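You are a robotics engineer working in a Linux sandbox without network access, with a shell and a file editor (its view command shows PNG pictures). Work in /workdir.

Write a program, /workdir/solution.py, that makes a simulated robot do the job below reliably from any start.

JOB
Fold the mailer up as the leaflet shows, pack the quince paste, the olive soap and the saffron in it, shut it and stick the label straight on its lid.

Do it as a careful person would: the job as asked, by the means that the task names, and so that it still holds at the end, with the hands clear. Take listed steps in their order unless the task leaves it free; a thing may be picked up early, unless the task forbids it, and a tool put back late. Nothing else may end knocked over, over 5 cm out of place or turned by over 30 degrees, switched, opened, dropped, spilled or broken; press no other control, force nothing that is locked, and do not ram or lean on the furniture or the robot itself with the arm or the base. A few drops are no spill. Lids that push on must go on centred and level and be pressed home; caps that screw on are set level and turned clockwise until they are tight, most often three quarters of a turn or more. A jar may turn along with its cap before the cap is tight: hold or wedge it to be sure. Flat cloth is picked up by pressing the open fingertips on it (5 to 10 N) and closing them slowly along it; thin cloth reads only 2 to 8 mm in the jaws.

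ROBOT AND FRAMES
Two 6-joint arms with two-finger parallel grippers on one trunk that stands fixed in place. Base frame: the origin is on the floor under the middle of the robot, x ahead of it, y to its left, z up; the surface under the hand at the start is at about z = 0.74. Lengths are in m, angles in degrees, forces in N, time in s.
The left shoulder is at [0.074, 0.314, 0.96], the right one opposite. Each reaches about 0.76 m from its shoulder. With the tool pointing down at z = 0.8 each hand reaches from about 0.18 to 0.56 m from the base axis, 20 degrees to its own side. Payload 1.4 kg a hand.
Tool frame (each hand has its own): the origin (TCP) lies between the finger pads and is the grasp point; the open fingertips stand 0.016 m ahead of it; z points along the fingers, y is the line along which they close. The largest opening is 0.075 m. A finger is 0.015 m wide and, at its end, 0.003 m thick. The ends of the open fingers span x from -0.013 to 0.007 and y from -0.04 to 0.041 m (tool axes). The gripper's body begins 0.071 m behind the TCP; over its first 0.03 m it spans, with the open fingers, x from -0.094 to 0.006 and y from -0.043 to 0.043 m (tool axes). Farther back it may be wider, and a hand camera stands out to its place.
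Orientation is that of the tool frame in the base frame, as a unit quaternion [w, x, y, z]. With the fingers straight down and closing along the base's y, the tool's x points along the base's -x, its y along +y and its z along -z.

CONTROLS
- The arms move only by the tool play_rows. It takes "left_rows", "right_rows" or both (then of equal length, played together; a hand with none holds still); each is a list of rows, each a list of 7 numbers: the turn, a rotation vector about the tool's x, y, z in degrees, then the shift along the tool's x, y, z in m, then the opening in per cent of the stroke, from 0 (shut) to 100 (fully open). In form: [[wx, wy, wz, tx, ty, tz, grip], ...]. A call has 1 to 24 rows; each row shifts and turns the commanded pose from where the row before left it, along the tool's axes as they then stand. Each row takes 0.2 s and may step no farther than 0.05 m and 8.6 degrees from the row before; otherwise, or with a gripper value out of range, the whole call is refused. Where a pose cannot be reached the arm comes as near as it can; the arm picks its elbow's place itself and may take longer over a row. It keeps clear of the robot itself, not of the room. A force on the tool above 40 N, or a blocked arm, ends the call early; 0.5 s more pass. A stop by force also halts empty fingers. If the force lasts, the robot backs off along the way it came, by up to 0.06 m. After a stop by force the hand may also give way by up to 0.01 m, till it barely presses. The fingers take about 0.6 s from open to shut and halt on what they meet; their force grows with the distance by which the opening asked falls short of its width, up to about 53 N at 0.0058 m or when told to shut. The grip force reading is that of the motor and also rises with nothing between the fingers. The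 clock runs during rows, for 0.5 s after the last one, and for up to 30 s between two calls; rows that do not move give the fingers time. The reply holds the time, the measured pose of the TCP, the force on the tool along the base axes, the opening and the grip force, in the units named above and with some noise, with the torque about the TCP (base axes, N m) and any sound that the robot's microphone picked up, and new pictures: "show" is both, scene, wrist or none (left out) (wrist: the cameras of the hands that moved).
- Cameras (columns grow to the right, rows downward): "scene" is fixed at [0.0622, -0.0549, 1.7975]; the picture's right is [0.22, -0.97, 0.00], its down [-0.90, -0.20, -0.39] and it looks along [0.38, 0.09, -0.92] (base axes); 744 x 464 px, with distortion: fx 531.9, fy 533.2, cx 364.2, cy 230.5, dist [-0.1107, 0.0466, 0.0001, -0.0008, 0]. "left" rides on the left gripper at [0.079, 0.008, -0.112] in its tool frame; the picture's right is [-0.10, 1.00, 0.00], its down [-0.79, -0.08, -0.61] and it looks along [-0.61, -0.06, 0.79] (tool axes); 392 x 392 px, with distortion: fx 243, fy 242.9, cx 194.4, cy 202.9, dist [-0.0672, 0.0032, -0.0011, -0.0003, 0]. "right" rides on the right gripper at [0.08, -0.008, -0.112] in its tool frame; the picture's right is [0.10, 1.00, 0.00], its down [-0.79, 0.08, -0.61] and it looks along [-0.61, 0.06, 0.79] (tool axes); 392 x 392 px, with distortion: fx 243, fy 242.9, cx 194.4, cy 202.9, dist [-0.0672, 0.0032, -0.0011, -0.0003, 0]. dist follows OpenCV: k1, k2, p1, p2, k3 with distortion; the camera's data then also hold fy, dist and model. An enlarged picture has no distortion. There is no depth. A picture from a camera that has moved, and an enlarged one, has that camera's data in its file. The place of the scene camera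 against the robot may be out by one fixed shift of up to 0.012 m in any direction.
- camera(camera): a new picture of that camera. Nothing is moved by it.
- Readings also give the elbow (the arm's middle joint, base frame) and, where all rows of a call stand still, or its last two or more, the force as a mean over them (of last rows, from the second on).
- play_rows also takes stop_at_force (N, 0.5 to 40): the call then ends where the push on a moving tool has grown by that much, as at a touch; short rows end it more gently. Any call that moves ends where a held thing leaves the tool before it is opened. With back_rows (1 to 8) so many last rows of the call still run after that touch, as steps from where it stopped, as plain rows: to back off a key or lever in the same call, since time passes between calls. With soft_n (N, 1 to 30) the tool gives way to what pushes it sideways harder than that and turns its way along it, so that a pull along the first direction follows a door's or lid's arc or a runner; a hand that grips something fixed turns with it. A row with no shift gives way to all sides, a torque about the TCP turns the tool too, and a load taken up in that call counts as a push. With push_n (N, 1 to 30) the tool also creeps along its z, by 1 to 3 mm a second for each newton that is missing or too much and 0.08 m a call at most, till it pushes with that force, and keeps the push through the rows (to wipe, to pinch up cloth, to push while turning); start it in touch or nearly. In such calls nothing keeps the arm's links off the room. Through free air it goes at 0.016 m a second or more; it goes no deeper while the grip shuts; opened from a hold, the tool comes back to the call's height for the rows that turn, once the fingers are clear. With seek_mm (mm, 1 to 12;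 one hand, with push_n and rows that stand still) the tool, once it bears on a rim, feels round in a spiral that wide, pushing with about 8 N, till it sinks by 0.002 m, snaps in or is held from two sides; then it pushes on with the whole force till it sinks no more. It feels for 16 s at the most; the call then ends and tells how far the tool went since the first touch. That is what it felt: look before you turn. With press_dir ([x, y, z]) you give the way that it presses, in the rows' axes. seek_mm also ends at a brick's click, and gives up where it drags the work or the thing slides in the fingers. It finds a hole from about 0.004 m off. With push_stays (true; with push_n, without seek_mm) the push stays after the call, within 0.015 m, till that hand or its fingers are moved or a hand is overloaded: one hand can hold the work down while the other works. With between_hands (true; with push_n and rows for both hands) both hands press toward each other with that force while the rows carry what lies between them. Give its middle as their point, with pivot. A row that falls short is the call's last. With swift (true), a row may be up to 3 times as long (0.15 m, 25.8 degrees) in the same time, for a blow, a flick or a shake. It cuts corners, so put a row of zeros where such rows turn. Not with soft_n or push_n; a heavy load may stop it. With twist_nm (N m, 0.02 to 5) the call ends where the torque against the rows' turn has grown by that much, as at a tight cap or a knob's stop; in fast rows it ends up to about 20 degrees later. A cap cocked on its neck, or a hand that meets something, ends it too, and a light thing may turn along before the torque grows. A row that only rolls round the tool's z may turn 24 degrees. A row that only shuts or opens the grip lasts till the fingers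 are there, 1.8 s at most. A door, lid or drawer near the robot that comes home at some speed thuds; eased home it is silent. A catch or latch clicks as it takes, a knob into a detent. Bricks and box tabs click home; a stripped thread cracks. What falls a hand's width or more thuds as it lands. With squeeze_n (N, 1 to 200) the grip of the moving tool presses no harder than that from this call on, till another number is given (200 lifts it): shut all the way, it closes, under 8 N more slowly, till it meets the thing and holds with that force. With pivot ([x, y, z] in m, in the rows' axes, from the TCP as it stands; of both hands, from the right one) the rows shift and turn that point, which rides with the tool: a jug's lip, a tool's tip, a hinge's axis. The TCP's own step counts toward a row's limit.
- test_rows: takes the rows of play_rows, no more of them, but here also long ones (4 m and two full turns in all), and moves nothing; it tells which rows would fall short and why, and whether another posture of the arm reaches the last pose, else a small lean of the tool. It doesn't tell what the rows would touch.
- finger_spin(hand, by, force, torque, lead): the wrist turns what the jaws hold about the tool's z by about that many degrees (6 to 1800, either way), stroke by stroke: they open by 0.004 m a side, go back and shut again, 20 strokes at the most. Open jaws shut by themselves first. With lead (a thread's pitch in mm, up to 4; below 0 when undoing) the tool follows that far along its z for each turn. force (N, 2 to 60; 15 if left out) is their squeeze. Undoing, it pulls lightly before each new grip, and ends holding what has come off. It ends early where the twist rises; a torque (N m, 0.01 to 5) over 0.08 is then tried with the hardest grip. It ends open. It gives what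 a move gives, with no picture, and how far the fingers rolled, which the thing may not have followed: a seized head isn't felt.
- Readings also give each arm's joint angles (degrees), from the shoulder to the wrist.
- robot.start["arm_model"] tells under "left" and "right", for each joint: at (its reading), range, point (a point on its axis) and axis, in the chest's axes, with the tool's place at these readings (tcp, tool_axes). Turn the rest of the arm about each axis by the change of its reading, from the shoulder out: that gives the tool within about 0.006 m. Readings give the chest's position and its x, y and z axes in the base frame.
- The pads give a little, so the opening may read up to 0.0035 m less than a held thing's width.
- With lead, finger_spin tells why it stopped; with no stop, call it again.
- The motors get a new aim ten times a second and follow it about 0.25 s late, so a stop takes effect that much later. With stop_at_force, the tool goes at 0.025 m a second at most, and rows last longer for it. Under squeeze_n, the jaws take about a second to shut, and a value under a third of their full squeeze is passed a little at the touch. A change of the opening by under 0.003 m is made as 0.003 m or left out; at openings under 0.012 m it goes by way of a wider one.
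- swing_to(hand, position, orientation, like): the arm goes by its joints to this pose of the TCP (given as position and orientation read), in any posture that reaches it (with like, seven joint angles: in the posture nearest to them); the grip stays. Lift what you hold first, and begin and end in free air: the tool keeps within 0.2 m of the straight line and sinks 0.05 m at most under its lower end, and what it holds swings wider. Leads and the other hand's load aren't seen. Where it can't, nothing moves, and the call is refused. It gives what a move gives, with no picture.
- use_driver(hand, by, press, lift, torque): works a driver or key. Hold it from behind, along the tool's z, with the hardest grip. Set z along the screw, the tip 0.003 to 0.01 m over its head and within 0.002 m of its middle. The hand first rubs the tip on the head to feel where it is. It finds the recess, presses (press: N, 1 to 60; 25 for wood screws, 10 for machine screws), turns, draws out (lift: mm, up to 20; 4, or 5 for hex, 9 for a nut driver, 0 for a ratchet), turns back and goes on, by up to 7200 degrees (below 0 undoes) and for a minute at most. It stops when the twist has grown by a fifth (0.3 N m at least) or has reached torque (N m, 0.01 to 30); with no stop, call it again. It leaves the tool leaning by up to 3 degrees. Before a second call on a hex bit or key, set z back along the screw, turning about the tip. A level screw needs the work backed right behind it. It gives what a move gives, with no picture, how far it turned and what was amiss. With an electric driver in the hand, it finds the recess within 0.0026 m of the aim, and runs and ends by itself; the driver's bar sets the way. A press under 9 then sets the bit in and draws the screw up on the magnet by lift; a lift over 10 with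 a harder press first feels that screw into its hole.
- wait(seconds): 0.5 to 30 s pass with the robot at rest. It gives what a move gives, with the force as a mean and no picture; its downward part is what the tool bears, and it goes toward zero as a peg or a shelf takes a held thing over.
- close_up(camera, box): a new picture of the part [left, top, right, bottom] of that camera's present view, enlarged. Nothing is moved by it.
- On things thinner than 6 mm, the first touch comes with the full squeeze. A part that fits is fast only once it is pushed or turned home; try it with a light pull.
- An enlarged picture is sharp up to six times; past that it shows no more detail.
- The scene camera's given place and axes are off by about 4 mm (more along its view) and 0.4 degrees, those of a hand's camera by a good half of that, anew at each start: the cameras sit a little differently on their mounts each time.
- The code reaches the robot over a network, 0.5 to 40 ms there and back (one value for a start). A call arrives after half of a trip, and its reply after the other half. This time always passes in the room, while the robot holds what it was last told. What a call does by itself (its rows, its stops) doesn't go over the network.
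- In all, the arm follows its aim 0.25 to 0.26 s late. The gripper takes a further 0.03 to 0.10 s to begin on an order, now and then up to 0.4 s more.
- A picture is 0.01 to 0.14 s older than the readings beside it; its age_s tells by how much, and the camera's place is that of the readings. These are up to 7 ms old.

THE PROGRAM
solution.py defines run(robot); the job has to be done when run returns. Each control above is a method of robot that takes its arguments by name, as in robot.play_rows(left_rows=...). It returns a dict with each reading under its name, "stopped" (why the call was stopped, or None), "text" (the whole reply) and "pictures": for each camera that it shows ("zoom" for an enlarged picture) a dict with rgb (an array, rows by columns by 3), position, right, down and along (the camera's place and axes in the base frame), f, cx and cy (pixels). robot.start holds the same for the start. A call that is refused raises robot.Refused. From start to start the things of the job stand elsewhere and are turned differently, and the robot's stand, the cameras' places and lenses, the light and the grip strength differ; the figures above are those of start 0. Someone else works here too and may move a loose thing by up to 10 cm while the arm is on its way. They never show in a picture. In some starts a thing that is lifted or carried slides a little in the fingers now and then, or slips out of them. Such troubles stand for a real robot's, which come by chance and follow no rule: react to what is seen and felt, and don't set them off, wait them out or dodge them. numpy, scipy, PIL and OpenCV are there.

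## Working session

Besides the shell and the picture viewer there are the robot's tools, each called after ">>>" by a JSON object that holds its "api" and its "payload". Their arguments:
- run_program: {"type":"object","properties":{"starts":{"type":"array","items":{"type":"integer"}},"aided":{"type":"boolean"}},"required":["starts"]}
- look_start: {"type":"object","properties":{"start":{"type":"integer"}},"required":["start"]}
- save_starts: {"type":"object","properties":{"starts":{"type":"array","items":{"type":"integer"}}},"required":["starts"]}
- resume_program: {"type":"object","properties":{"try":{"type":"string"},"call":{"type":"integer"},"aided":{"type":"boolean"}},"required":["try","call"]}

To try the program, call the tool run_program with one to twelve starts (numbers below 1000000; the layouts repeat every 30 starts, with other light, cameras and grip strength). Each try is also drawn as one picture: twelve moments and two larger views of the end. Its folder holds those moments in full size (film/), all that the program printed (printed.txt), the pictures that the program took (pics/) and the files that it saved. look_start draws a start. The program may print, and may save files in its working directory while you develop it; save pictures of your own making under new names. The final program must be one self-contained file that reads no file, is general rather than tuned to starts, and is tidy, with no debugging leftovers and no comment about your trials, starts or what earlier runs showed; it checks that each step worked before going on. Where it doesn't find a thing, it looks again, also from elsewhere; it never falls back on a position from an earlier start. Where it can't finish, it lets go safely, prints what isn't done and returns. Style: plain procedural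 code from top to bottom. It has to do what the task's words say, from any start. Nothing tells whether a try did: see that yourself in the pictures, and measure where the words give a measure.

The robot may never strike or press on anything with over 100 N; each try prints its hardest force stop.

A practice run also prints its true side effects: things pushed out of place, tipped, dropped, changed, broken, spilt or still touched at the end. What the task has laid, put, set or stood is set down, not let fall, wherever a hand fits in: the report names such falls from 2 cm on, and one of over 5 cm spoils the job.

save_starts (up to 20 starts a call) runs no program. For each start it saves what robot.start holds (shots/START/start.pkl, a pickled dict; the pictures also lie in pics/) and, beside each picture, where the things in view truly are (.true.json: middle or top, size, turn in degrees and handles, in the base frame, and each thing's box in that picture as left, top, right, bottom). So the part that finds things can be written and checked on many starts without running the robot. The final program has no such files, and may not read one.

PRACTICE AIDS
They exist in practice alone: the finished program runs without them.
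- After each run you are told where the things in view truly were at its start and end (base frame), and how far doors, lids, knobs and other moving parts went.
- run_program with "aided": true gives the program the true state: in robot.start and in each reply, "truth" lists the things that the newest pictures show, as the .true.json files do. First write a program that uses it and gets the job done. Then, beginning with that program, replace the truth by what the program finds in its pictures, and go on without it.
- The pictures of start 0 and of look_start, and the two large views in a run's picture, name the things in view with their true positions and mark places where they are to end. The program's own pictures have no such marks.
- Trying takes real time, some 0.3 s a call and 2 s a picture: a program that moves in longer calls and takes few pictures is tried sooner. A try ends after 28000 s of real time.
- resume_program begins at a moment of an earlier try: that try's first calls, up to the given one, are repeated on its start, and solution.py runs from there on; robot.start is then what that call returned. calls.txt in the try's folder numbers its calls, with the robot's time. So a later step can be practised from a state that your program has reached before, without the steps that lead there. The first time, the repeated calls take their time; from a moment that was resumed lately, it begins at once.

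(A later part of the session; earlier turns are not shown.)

```bash
cd /workdir; cat src/5_goods.py src/6_fold.py
```

```text
# ---------------------------------------------------------------- handling the cartons

PLATE = shift([0.057, 0, 0.845]), (0.2, 1.0, 0.05)
FINGER_SECTIONS = ((0, -.008, .003), (.015, -.018, .005), (.03, -.028, .007), (.045, -.042, .013), (.058, -.057, .018),
                   (.073, -.092, .024), (.105, -.094, .024))  # distance from the end, far edge, thickness


def hand_points(gap):
    fingers = [(x, s * (gap / 2 + thick), -d) for s in (1, -1) for d, edge, thick in FINGER_SECTIONS
               for x in np.linspace(edge, 0.006, 4)]
    camera = list(itertools.product((0.066, 0.104), (-0.022, 0.022), (-0.116, -0.152)))
    wrist = list(itertools.product((-0.075, -0.013), (-0.031, 0.031), (-0.16, -0.21)))
    return np.array(fingers + camera + wrist)


def room_at(points, but):
    """How near these points come to any of the things but some."""
    return min((distance_to(*thing, points) for name, thing in S["things"].items() if name not in but), default=1.0)


def fits(hand, T, gap, but=(), room=0.006):
    """Whether the hand reaches T with ease and keeps clear of the robot and of all things but some."""
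    points = apply(T, hand_points(gap))
    if room_at(points, but) < room:
        return False
    q, miss = best_joints(hand, T)
    low, high = limits(hand)
    return (miss < 0.1 and min(*(q - low), *(high - q)) > 2
            and distance_to(*PLATE, points - S[hand]["errors"][6:9]) > 0.02
            and distance_to(*PLATE, chain(hand, q)[1][3:5]) > 0.065)


def carton_grip(bearing, lean):
    """The hand's pose in the frame of a carton's foot; it points along the bearing and leans back from it."""
    u, (c, s) = rot(UP, bearing) @ X, cos_sin(lean)
    return frame(tool_axes(s * u - c * UP, -u), 0.006 * s * u + (0.004 + 0.006 * s) * UP)


def width_of(name, bearing):
    return SIZES[name][1 - round(bearing / 90) % 2]


def can_grip(name, hand, C, bearing, lean, skew=0):
    T, gap = C @ carton_grip(bearing + skew, lean), min(width_of(name, bearing) + 0.022, STROKE)
    return all(fits(hand, raised(T, height), gap, but=[name]) for height in (0, 0.06, 0.12))


def packing_grip(name, C):
    """A grip (hand, bearing, lean) with which the carton at C goes into the mailer, or None."""
    hand, bearings, leans = ("right", (90, 270), (15, 8, 0)) if name == "saffron" else ("left", (0, 180), (28, 22, 35))
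    grips = [(hand, bearing, lean) for lean in leans for bearing in bearings]
    return next((grip for grip in grips if can_grip(name, hand, C, *grip[1:])), None)


def any_grip(name, C):
    """Any grip (hand, bearing, lean, skew) on the carton at C, or None; the jaws turn it straight by the skew."""
    hand = "right" if name == "saffron" else "left"
    bearings = (0, 180) if name == "quince paste" else (0, 180, 90, 270)
    grips = [(hand, b, lean, skew) for skew in (0, 15, -15, 25, -25) for lean in (20, 5, 35, 45, 55) for b in bearings]
    return next((grip for grip in grips if can_grip(name, hand, C, *grip[1:])), None)


def out_of_the_way(name, C):
    y = apply(C, corners(SIZES[name]))[:, 1]
    return y.max() < -0.14 if name == "saffron" else y.min() > 0.44


def waiting_place(name, hand, bearing, lean):
    """A free place beside the work where this grip can set the carton down, and from which it can be packed."""
    ys = (-0.21, -0.26, -0.31, -0.36, -0.41) if hand == "right" else (0.49, 0.52)
    spots = sorted(itertools.product(np.arange(0.38, 0.56, 0.02), ys), key=lambda p: abs(p[0] - 0.38) + abs(p[1]))
    for (x, y), turn in itertools.product(spots, (0, -30, 30, -60, 60)):
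        out = np.array([x, y, 0]) - shoulder(hand)
        C = level(x, y, np.degrees(np.arctan2(out[1], out[0])) + turn - bearing, TABLE)
        if (room_at(rim(C, SIZES[name]), [name]) > 0.03 and out_of_the_way(name, C)
                and can_grip(name, hand, C, bearing, lean) and packing_grip(name, C)):
            return C
    raise Trouble(f"there is no room for the {name}")


def shove(name):
    """Tips a standing carton over, or slides a flat one to where it can be gripped; tells whether there is room to."""
    C, size = S["things"][name]
    flat, hand = size == SIZES[name], nearer_hand(C)
    for distance, bearing, lean, roll in itertools.product((0.05, 0.09) if flat else (0.6 * size[2],),
                                                           (90, 270, 0, 180) if flat else (90, 270), (0, 0.4, 0.8, -0.5),
                                                           (0, 90, -90)):
        u, out = C[:3, :3] @ rot(UP, bearing) @ X, unit(C[:3, 3] - TABLE * UP - shoulder(hand))
        goal = shift((distance if flat else size[2]) * u) @ C
        R = tool_axes(lean * out - UP, rot(UP, roll) @ -out)
        touch = resting(frame(R, C[:3, 3] - (size[bearing // 90 % 2] / 2 + 0.006) * u + max(size[2] - 0.012, 0.006) * UP))
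        start, end = shift(-0.014 * u) @ touch, shift(distance * u) @ touch
        way = [shift(0.04 * out + 0.08 * UP) @ start, raised(start, 0.025), start, end, raised(end, 0.07)]
        if (room_at(rim(goal, SIZES[name]), [name]) > 0.01 and goal[0, 3] > min(C[0, 3], 0.36) - 0.001
                and all(fits(hand, T, 0.0, [name]) for T in way) and (any_grip(name, goal) or not flat)):
            fly(hand, way[0], gap=0.0)
            go(hand, way[1:3], step=0.015)
            go(hand, end, step=0.005, hold=1)
            go(hand, way[-1], step=0.02)
            fly(hand, parked(hand), hold=1)
            return True
    return False


def pick(name, hand, bearing, lean, skew=0):
    """Takes the carton up, unless a last look from close by shows it elsewhere; tells whether the hand holds it."""
    C, G, width = S["things"][name][0], carton_grip(bearing + skew, lean), width_of(name, bearing)
    fly(hand, [raised(C @ G, 0.12), raised(C @ G, 0.06)], gap=min(width + 0.025, STROKE), hold=1)
    seen, size = fit_thing(name, snapshot(hand), C, 0.6) or (None, None)
    if size == SIZES[name] and np.all(np.less(apart(C, seen), (0.015, 12))):
        go(hand, [raised(seen @ G, 0.025), seen @ G], step=0.012, hold=1)
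        go(hand, seen @ G, gap=width - 0.004, squeeze_n=7, hold=3)
        if abs(opening(hand) - width) < 0.003:
            S["load"] = hand
            go(hand, raised(seen @ G, 0.11), step=0.02)
            return True
        go(hand, seen @ G, gap=min(width + 0.02, STROKE), hold=1)
    go(hand, raised(C @ G, 0.12), step=0.025)
    fly(hand, parked(hand), hold=1)
    return False


def set_down(hand, way, width):
    """Lowers the carton along the way and opens the jaws just wide enough to leave it."""
    go(hand, way, step=0.004, hold=1)
    S["load"] = None
    go(hand, aimed(hand), gap=width + 0.006, hold=1)


def after_slip(hand):
    S["load"] = None
    T = aimed(hand)
    go(hand, raised(T, max(TABLE + 0.11 - T[2, 3], 0)), step=0.025)
    fly(hand, parked(hand), hold=1)


def set_aside(name):
    """Moves a carton towards where it can wait and be packed from; tells whether a hand could get at it."""
    C, size = S["things"][name]
    grip = any_grip(name, C) if size == SIZES[name] else None
    if grip is None:
        return shove(name)
    hand, bearing, lean, _ = grip
    T = waiting_place(name, hand, bearing, lean) @ carton_grip(bearing, lean)
    try:
        if pick(name, *grip):
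            fly(hand, raised(T, 0.11))
            go(hand, raised(T, 0.015), step=0.02)
            set_down(hand, T, width_of(name, bearing))
            go(hand, raised(T, 0.1), step=0.025)
            fly(hand, parked(hand), hold=1)
    except Slip:
        after_slip(hand)
    return True


def clear_table():
    """Finds the cartons and the feeder, and moves those cartons that lie in the way of the folding."""
    find("label")
    for _ in range(12):
        astray = [name for name in CARTONS if not out_of_the_way(name, find(name)) or S["things"][name][1] != SIZES[name]]
        if not astray:
            return
        require(any(set_aside(name) for name in astray), f"no hand gets at the {astray[0]}")
    raise Trouble("the cartons stay in the way")


def stow(name, hand, bearing, lean, xs):
    """Brings the carton in over the front wall, lowers it at the first of the xs and slides it to the last."""
    G = carton_grip(bearing, lean)

    def spot(x, height):
        turn, y = (90, 0.004) if hand == "left" else (180, 0.0)
        return S["M"] @ level(x, y, turn - bearing, CARD / 2 + height) @ G
    above = shifted(spot(xs[0], 0.085), -0.006 * Y)
    before = shifted(above, [SIGN[hand] * 0.03, -0.045, 0.01])
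    aside = shifted(before, SIGN[hand] * 0.17 * X)
    fly(hand, aside)
    go(hand, [before, above, spot(xs[0], 0.02)], step=0.02)
    set_down(hand, [spot(xs[0], 0.002), spot(xs[-1], 0.002), spot(xs[-1], 0.0)], width_of(name, bearing))
    go(hand, [spot(xs[-1], 0.075), before, aside], step=0.025)
    fly(hand, parked(hand), hold=1)


def pack(name, xs):
    """Puts a carton into the mailer, its long side from front to back."""
    for _ in range(7):
        grip = packing_grip(name, find(name))
        if grip is None or S["things"][name][1] != SIZES[name]:
            require(set_aside(name), f"no hand gets at the {name}")
            continue
        see()
        try:
            if pick(name, *grip):
                stow(name, *grip, xs)
                del S["things"][name]
                return
        except Slip:
            after_slip(grip[0])
    raise Trouble(f"the {name} could not be picked up")
# ---------------------------------------------------------------- laying the blank out

WORK_PLACE = level(0.41, 0.10, 0)
ROOM = cv2.distanceTransform(1 - blank_mask(0, 0.4, 0.002), cv2.DIST_L2, 5) * 0.002
FINGERS = np.array([(x, y, -d) for d in np.arange(0, 0.07, 0.002) for x in np.linspace(0.006, -0.008 - 0.67 * d, 5)
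                    for y in np.array([-1, 1]) * np.interp(d, [0, 0.03, 0.07], [0.003, 0.007, 0.022])])


def next_place(obstacles):
    """Where one stroke should take the blank: on towards the work place, and clear of the obstacles."""
    def cost(goal):
        cells = [apply(np.linalg.inv(M), obstacles)[:, 1::-1] / 0.002 + 200 for M in between(S["M"], goal, 5)]
        room = np.array([ROOM[tuple(np.int32(np.clip(c, 0, 400)).T)].min() for c in cells])
        distance, angle = apart(goal, WORK_PLACE)
        return 4 * np.maximum(0.025 - room, 0).sum() + distance + 0.002 * angle
    yaw = yaw_of(S["M"])
    turns = np.clip(-yaw, -48, 48) * np.array([1, 0.6, 0.3, 0])
    goals = [level(x, y, yaw + turn) for x in np.arange(0.38, 0.48, 0.015) for y in np.arange(0.0, 0.21, 0.02) for turn in turns]
    return min((goal for goal in goals if apart(S["M"], goal)[0] < 0.13), key=cost)


def drag(goal, force=8):
    """Slides and turns the blank with one fingertip of each hand pressed on it."""
    start, turn = S["M"], yaw_of(np.linalg.inv(S["M"]) @ goal)
    down, ways = [], []
    for hand in HANDS:
        spot = start[:3, :3].T @ rot(UP, 12 - turn / 2) @ [0, -0.095 * SIGN[hand], CARD / 2]
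        points = np.array([apply(M, spot) for M in [start, *between(start, goal, 8)]])
        out = (points - shoulder(hand)) * [1, 1, 0]
        lean = max(0.1, 3 * (np.linalg.norm(out, axis=1).max() - 0.44))
        R = tool_axes(lean * unit(out.mean(0)) + 0.1 * SIGN[hand] * Y - UP, -X)
        down.append(resting(frame(R, points[0])))
        ways.append([(resting(frame(R, b)), force * (0.55 * start[:3, :3].T @ unit(b - a) - UP))
                     for a, b in zip(points, points[1:])])
    fly("left", *(raised(T, 0.04) for T in down), gap=0.0)
    go("left", *([T, (T, -force * UP)] for T in down))
    go("left", *ways, step=0.012, hold=2)
    go("left", *([aimed(hand), raised(aimed(hand), 0.04)] for hand in HANDS), step=0.02)
    park()


def lay_out():
    """Brings the blank to the work place, its lid to the left, and refines the arms' calibration there."""
    obstacles = np.vstack([find_leaflet(), *(rim(*thing) for thing in S["things"].values())])
    find_blank()
    for _ in range(14):
        goal = next_place(obstacles)
        if np.all(np.less(apart(S["M"], goal), (0.012, 5))):
            break
        drag(goal)
        find_blank()
    require(np.all(np.less(apart(S["M"], WORK_PLACE), (0.035, 10))), "the blank can't be brought to the work place")
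    for hand in HANDS:
        sight(hand, VIEWS[3:])


# ---------------------------------------------------------------- the front and back walls

def home(hand):
    s = SIGN[hand]
    return frame(tool_axes([0.15, 0.3 * s, -1], -X), [0.32, 0.06 - 0.3 * s, 0.93])


def press(hand, spot, pointing, force, via=(0, -0.02, 0.06), camera=-X):
    """Holds the card down with the shut fingers."""
    T = resting(at(spot, pointing, camera))
    fly(hand, shifted(T, via), gap=0.0)
    go(hand, [raised(T, 0.01), T, (raised(T, -0.001), -force * UP)], step=0.015)


def unpress(hand, via=(0, -0.02, 0.07)):
    T = aimed(hand)
    go(hand, [T, raised(T, 0.012), shifted(T, via)], step=0.025)


def against(name, angles, spot, R):
    """The pose in which the shut fingers just touch the panel's outer face at spot, and the way into that face."""
    F = panel_frames({**S["angles"], **angles})[name]
    points = FINGERS @ (F[:3, :3].T @ R).T + [*spot, 0]
    depth = max(p[2] for p in points if within(name, p)) + CARD / 2
    return S["M"] @ frame(R, apply(F, [*spot, -depth])), F[:3, 2]


def sweep(name, spot, keys, axes, step=8):
    """A way that pushes a panel round its crease; each key is its angle, the force and what `axes` takes."""
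    keys, way = np.array(keys, float), []
    for a, b in zip(keys, keys[1:]):
        for angle, force, *attitude in np.linspace(a, b, int(abs(b[0] - a[0]) / step) + 2)[bool(way):]:
            T, inward = against(name, {name: angle}, spot, axes(*attitude))
            way.append((T, force * inward))
    return way


def break_crease(name, along, length, hand="left", angle=55):
    """Lifts a flat flap: one finger pins its crease, the other grips its edge, and the hand rolls over."""
    _, point, axis, _ = PANELS[name]
    out, crease = np.cross(UP, axis), point + along * X
    pointing, arm = -UP - 0.05 * out, S[hand]
    inner = -np.sign(tool_axes(pointing, -X)[:, 1] @ out)

    def astride(gap, height):
        return finger(at(crease + (gap / 2 - 0.0005) * out + height * UP, pointing, -X), x=-0.001)

    def rolled(degrees):
        load = np.interp(degrees, [20, 45], [1, 0.55]) * (-22 * UP - out)
        return turned(astride(length, 0), crease - 0.002 * out, axis, degrees), load
    wide = min(length + 0.011, STROKE)
    fly(hand, astride(wide - 0.007, 0.03), gap=wide)
    arm["contact"] = np.array([-0.001, 0, 0])
    low = astride(wide - 0.007, 0)
    go(hand, [raised(low, 0.007), raised(low, 0.003), low, (low, -UP), (low, -12 * UP)])
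    arm["contact"] = np.array([-0.001, inner * length / 4, 0])
    go(hand, (astride(length, 0), -14 * UP), gap=0.0, squeeze_n=8, hold=2)
    go(hand, rolled(0), squeeze_n=12, hold=2)
    arm["contact"] = np.array([-0.001, inner * (length / 2 + 0.002), 0])
    go(hand, [rolled(b) for b in (0, 3, 6, 9, 12, 14)])
    go(hand, [rolled(b) for b in (14, 14, 17, 20, 23, 26, 30, *np.linspace(35, angle, 4))], squeeze_n=18, hold=3)
    go(hand, turned(astride(length + 0.008, 0.003), crease, axis, angle), gap=STROKE, squeeze_n=200, hold=1)
    arm["contact"] = np.zeros(3)
    fly(hand, [turned(astride(length + 0.008, 0.05), crease, axis, angle / 2), parked(hand)], hold=1)


def fold(name, usual, least, action, tries=3):
    """Repeats the action till the crease is seen to rest at the least angle; `usual` is where it is looked for."""
    for _ in range(tries):
        action()
        see({name: usual})
        if S["angles"][name] >= least:
            return
    raise Trouble(f"the {name} doesn't stay folded")


def lift_flaps():
    """Leaves the front wall and the tuck flap standing off the table, so that a finger can get under them."""
    fold("front", 22, 15, lambda: break_crease("front", -0.045, 0.0643), tries=5)
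    fold("tuck", 20, 14, lambda: break_crease("tuck", 0.0, 0.0589), tries=5)


def behind_back(radius, angle, force, inward=0.0, steep=0.55):
    """The left fingers at this radius and angle from the back wall's crease, pushing round it."""
    r = rot(X, angle) @ Y
    return at([0.02, 0.054, 0] + radius * r, [0.4, -0.75, -steep], -X), force * np.cross(X, r) - inward * r


def raise_back():
    """Goes in under the tuck flap, lifts the lid, slides down to the back wall and pushes that up."""
    press("right", (-0.02, 0.025, CARD / 2), [0.4, 0.55, -0.75], 18)
    fly("left", raised(behind_back(0.245, 1.2, 0)[0], 0.04), gap=0.0)
    go("left", [behind_back(0.24, 1.5, 0), behind_back(0.22, 1.6, 0)])
    go("left", [behind_back(*key) for key in (
        (0.218, 4, 0.5, 0.5), (0.216, 12, 1.2, 1, 0.4), (0.21, 25, 1.3, 1, 0.25), (0.2, 42, 1.3, 1, 0.15),
        (0.16, 42, 1.6, 0.5, 0.15), (0.12, 40, 2, 0.5, 0.15), (0.08, 36, 2.5, 1, 0.17), (0.054, 31, 3, 1, 0.22),
        (0.054, 45, 4, 1, 0.22), (0.054, 60, 4.5, 1, 0.3), (0.054, 80, 4.5, 1, 0.4), (0.054, 95, 4.5, 1, 0.5))], step=0.01)
    go("left", [behind_back(0.054, 78, 2, 0, 0.42), behind_back(0.054, 50, 0, 0, 0.33)], step=0.012)
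    unpress("right", (0, -0.03, 0.02))


def crease_back():
    """Bends the back wall far over, so that it springs back to upright."""
    press("right", (-0.04, -0.03, CARD / 2), [0.45, 0.7, -0.63], 14, (0, -0.005, 0.02))
    go("left", [behind_back(*key) for key in ((0.054, 80, 2.5, 1, 0.4), (0.054, 100, 4.5, 1, 0.55), (0.055, 115, 4.5, 1, 0.8),
                                              (0.055, 125, 4.5, 1, 0.8), (0.055, 132, 4.5, 1, 0.8))])
    go("left", [behind_back(0.057, 138, 8, 1, 0.8), behind_back(0.057, 147, 16, -2, 0.9)], (aimed("right"), -6 * UP),
       step=0.004, hold=3)
    for force in (20, 24, 28):
        go("left", behind_back(0.057, 150, force, -3, 0.9), hold=5)
        if fingertip("left")[2] < 0.027:
            break
    pause(4)
    go("left", [behind_back(0.055, angle, force, 0, 0.7)
                for angle, force in ((140, 4), (125, 2), (110, 1), (95, 0), (80, 0), (70, 0))], step=0.012)
    go("left", backed(aimed("left"), 0.08), step=0.03)
    unpress("right")
    fly("left", at([-0.1, 0.2, 0.27], [0.5, -0.2, -0.8], -X), home("right"), hold=1)


def fold_back_wall():
    raise_back()
    crease_back()
    see({"back": 82, "lid": 0, "tuck": 25})
    require(S["angles"]["back"] > 65, "the back wall doesn't stay up")


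def push_front_wall(top=148):
    """Holds the floor down and bends the front wall far over, so that it springs back to upright."""
    def way(keys, step=8):
        return sweep("front", (0.05, -0.108), keys, lambda y, z: tool_axes([0.1, y, z], -X), step)
    start, steep, flat = S["angles"]["front"], (0.57, -0.82), (0.75, -0.66)
    fly("left", at([-0.1, -0.01, 0.24], [0.5, 0, -0.8], -X))
    press("left", (-0.035, 0.018, CARD / 2), [0.4, 0.08, -0.85], 22)
    rising = way([(start, 0, *steep), (start + 20, 3.5, *steep), (max(70, start + 30), 4.5, *steep), (133, 4.5, *flat)], 6)
    fly("right", shifted(rising[0][0], [0, -0.015, 0.05]), gap=0.0)
    go("right", [shifted(rising[0][0], -0.014 * Y), rising[0][0]], step=0.012)
    go("right", rising)
    go("right", way([(133, 4.5, *flat), (140, 9, *flat), (top, 18, *flat)], 4), (aimed("left"), -10 * UP), hold=3)
    pause(3)
    go("right", way([(top, 14, *flat), (138, 4, *flat), (100, 0, *flat), (65, 0, *flat)], 15), step=0.012)
    go("right", backed(aimed("right"), 0.07), step=0.03)
    unpress("left", (0, -0.02, 0.1))
    fly("left", at([-0.13, -0.01, 0.26], [0.5, 0, -0.8], -X), home("right"), hold=1)


def fold_front_wall():
    fold("front", 84, 68, push_front_wall, tries=2)


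# ---------------------------------------------------------------- holding and carrying the mailer

def standby(hand):
    s = SIGN[hand]
    return at([0.24 * s, -0.07, 0.15], [-0.4 * s, 0.15, -1], -Y)


def pinch(hand, x=0.055, lean=0.6, wall=86, height=0.036):
    """Takes hold of the front wall, which the hand will keep at the angle `wall` once the mailer is set down."""
    s = SIGN[hand]

    def grip(angle):
        return panel_frames({"front": angle})["front"] @ frame(tool_axes([-s * lean, 1, 0], s * X), [s * x, -0.054 - height, 0])
    loose = grip(S["angles"]["front"])
    fly(hand, shifted(S["M"] @ loose, [0, -0.007, 0.06]), gap=0.034)
    go(hand, S["M"] @ loose, step=0.015)
    go(hand, S["M"] @ loose, gap=0.0, squeeze_n=200, hold=1)
    S["held"], S["angles"]["front"] = (hand, loose, grip(wall)), wall


def follow():
    """Takes the mailer's pose from the hand that holds it."""
    hand, _, firm = S["held"]
    T = pose(hand)
    yaw = yaw_of(T @ np.linalg.inv(firm))
    S["M"] = level(*(T[:3, 3] - rot(UP, yaw) @ firm[:3, 3])[:2], yaw)


def carry(goal, rise=0.01):
    """Carries the mailer just clear of the table and holds it down at the goal."""
    hand, loose, firm = S["held"]
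    way = [raised(M @ loose, rise) for M in [S["M"], *between(S["M"], goal, 8)]]
    go(hand, [aimed(hand), *way, goal @ loose, (goal @ firm, -8 * UP)], step=0.015, turn=6, hold=1)
    follow()


def let_go():
    hand, _, firm = S["held"]
    go(hand, S["M"] @ firm)
    go(hand, aimed(hand), gap=0.019, hold=1)
    go(hand, backed(aimed(hand), 0.06), step=0.025)
    S["held"] = None


def hand_over(hand, goal, **grip):
    """Lets the mailer go, looks where it stands, takes it with this hand and sets it down at the goal."""
    if S["held"]:
        holder = S["held"][0]
        let_go()
        fly(holder, standby(holder), hold=1)
    see({"front": S["angles"]["front"]})
    pinch(hand, **grip)
    carry(goal)


# ---------------------------------------------------------------- the ears and the side walls

def leaning(s, outward, back, camera):
    """Tool axes for the mailer's side s: the hand leans outward and to the back; camera is that one's bearing."""
    mirror = np.array([s, 1, 1])
    return tool_axes(-mirror * [*np.tan(np.radians([outward, back])), 1], mirror * (rot(UP, camera) @ X))


def push_ear(hand, wall, top=155):
    """Bends an ear far in, so that it springs back to square."""
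    s, name = SIGN[hand], f"{hand} {wall} ear"
    start = S["angles"][name]
    if wall == "back":
        spot, last = (0.131 * s, 0.072), (33, -40, 265)
        keys = [(20, 2, 44, -10, 285), (45, 2.3, 42, -28, 270), (75, 2.3, 38, -40, 255), (top, 2.3, *last)]
        first = (44, 0, 285) if start < 10 else keys[1][2:]
    else:
        spot, last = (0.127 * s, -0.087), (34, -7, 330)
        keys, first = [(20, 2, *last), (90, 2.3, *last), (top - 5, 2.3, *last)], last
    keys = [(start - 18, 0, *first), (start, 0, *first), *(key for key in keys if key[0] > start + 10)]
    way = sweep(name, spot, keys, lambda *attitude: leaning(s, *attitude))
    fly(hand, shifted(backed(way[0][0], 0.04), [0.02 * s, 0, 0.03]), gap=0.0)
    go(hand, way[0][0], step=0.02)
    go(hand, way, step=0.01)
    pause(2)
    go(hand, sweep(name, spot, [keys[-1], (110, 0.5, *last), (65, 0, *last)], lambda *attitude: leaning(s, *attitude), 15),
       step=0.015)
    go(hand, backed(aimed(hand), 0.06), step=0.03)
    fly(hand, standby(hand), hold=1)
    follow()


def fold_ears(hand):
    see({"back": S["angles"]["back"], "lid": S["angles"]["lid"], f"{hand} back ear": -25, f"{hand} front ear": -20})
    for wall in ("back", "front"):
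        fold(f"{hand} {wall} ear", 82, 68, lambda: push_ear(hand, wall), tries=2)


def stand_back_wall_up(hand):
    """Draws the lid forward by its wing; the back wall has to be upright for a side to close over its ear."""
    s = SIGN[hand]
    way = [against(f"{hand} wing", {"back": angle, "lid": 0}, (0.127 * s, 0.178), leaning(s, 55, -15, 290))[0]
           for angle in (58, 70, 80, 90, 100)]
    fly(hand, shifted(way[0], [0.035 * s, 0, 0.02]), gap=0.0)
    go(hand, way, step=0.015, hold=1)
    go(hand, [way[2], shifted(way[2], [0.035 * s, 0, 0.02])], step=0.012)


def roll_side(hand):
    """Tips the mailer to get under its side flap, pushes that up, and rolls it in over the ears with open jaws."""
    s, (holder, _, firm) = SIGN[hand], S["held"]

    def tip(x, z, lean, force=(0, 0), gap=0.0, y=-0.008):
        R = leaning(s, lean, np.interp(lean, [15, 45], [-26, -15]), np.interp(lean, [40, 48], [270, 290]))
        T = finger(S["M"] @ frame(R, [s * x, y, z]), y=-np.sign(R[0, 1]) * s * gap / 2)
        return T, np.array([s * force[0], 0, force[1]]), gap

    def circling(centre, radius, angle, lean, force, gap=0.0, back=0.0):
        c, d = cos_sin(angle)
        return tip(centre[0] + radius * c, centre[1] + radius * d, lean, (-force * d - back, force * c), gap)

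    def rolled(angle, lean, back=4):
        gap = (0.009 - 0.047 * cos_sin(angle)[0]) / cos_sin(lean)[0]
        return circling((0.088, 0.067), 0.047, angle, lean, 3, gap, back)

    def tipped(angle):
        return turned(S["M"] @ firm, -0.093 * s * X, -s * Y, angle), -6 * UP
    fly(hand, tip(0.24, 0.046, 48, y=-0.022)[0], gap=0.0)
    go(holder, [tipped(angle) for angle in (0, 5, 10, 16)], step=0.015, hold=1)
    go(hand, tip(0.198, 0.042, 48, y=-0.015), step=0.015)
    go(hand, [tip(0.194, 0.046, 48, (0, 0.5)), tip(0.192, 0.05, 48, (0, 1)), tip(0.19, 0.053, 48, (-0.5, 1.2)),
              tip(0.187, 0.055, 48, (-0.5, 1.2))],
       [tipped(11), tipped(7), tipped(3), (S["M"] @ firm, s * X - 10 * UP)], step=0.003)
    follow()
    go(hand, [circling((0.093, 0), 0.108, angle, lean, 1.6) for angle, lean in ((38, 48), (50, 48), (65, 48), (80, 46), (92, 44))],
       (S["M"] @ firm, 1.5 * s * X - 10 * UP), step=0.01)
    go(hand, [circling((0.09, 0.067), 0.045, angle, 44, 2.5, gap) for angle, gap in ((105, 0.02), (110, 0.04), (120, 0.058))]
       + [rolled(135, 44, 2)], (S["M"] @ firm, 4 * s * X - 12 * UP), step=0.006)
    go(hand, [rolled(*key) for key in ((148, 40), (160, 35), (172, 30), (185, 24), (198, 19), (210, 14), (222, 9), (235, 5, 3))],
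       step=0.005)


def latch_side(hand):
    """Squeezes the rolled side, and draws it down in the jaws if need be, till its tabs click into their slots."""
    s = SIGN[hand]

    def jaws(z, force, gap, x=0.0895):
        return S["M"] @ frame(leaning(s, 0, -26, 270), [s * x, -0.008, z]), -force * UP, gap
    heard = go(hand, jaws(0.016, 1, 0.032, 0.079), (aimed(OTHER[hand]), -12 * UP), step=0.004, hold=1)
    heard += go(hand, jaws(0.017, -1, 0.0), step=0.0025, hold=3, squeeze_n=200)
    for _ in range(4):
        if "click" in heard:
            break
        heard += go(hand, [jaws(0.017, 0, 0.014)] * 2 + [jaws(0.034, 0, 0.014)], hold=1)
        heard += go(hand, [jaws(0.034, 0, 0.0)] * 4 + [jaws(0.034, 4, 0.0), jaws(0.018, 5, 0.0)], step=0.003, hold=1, squeeze_n=4)
        heard += go(hand, jaws(0.017, 0, 0.0), squeeze_n=200, hold=3)
    go(hand, [jaws(0.017, 0, 0.024)] * 3 + [jaws(0.09, 0, 0.024)], step=0.025)
    fly(hand, standby(hand), hold=1)
    require("click" in heard, f"the {hand} side's tabs don't click")


def fold_side(hand):
    stand_back_wall_up(hand)
    roll_side(hand)
    latch_side(hand)
    follow()
    S["angles"].update({"back": 90, f"{hand} front ear": 90, f"{hand} back ear": 90, f"{hand} top": 80, f"{hand} inner": 100})
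    see({f"{hand} outer": 90, "lid": -8})
    require(S["angles"][f"{hand} outer"] > 82, f"the {hand} side doesn't stay up")


def fold_right_side():
    pinch("left", 0.045, 0.35)
    carry(level(0.42, 0.15, -98))
    hand_over("left", level(0.42, 0.15, -98))
    fold_ears("right")
    fold_side("right")


def fold_left_side():
    hand_over("right", level(0.42, 0.11, -86), x=0.045)
    fold_ears("left")
    fold_side("left")
```

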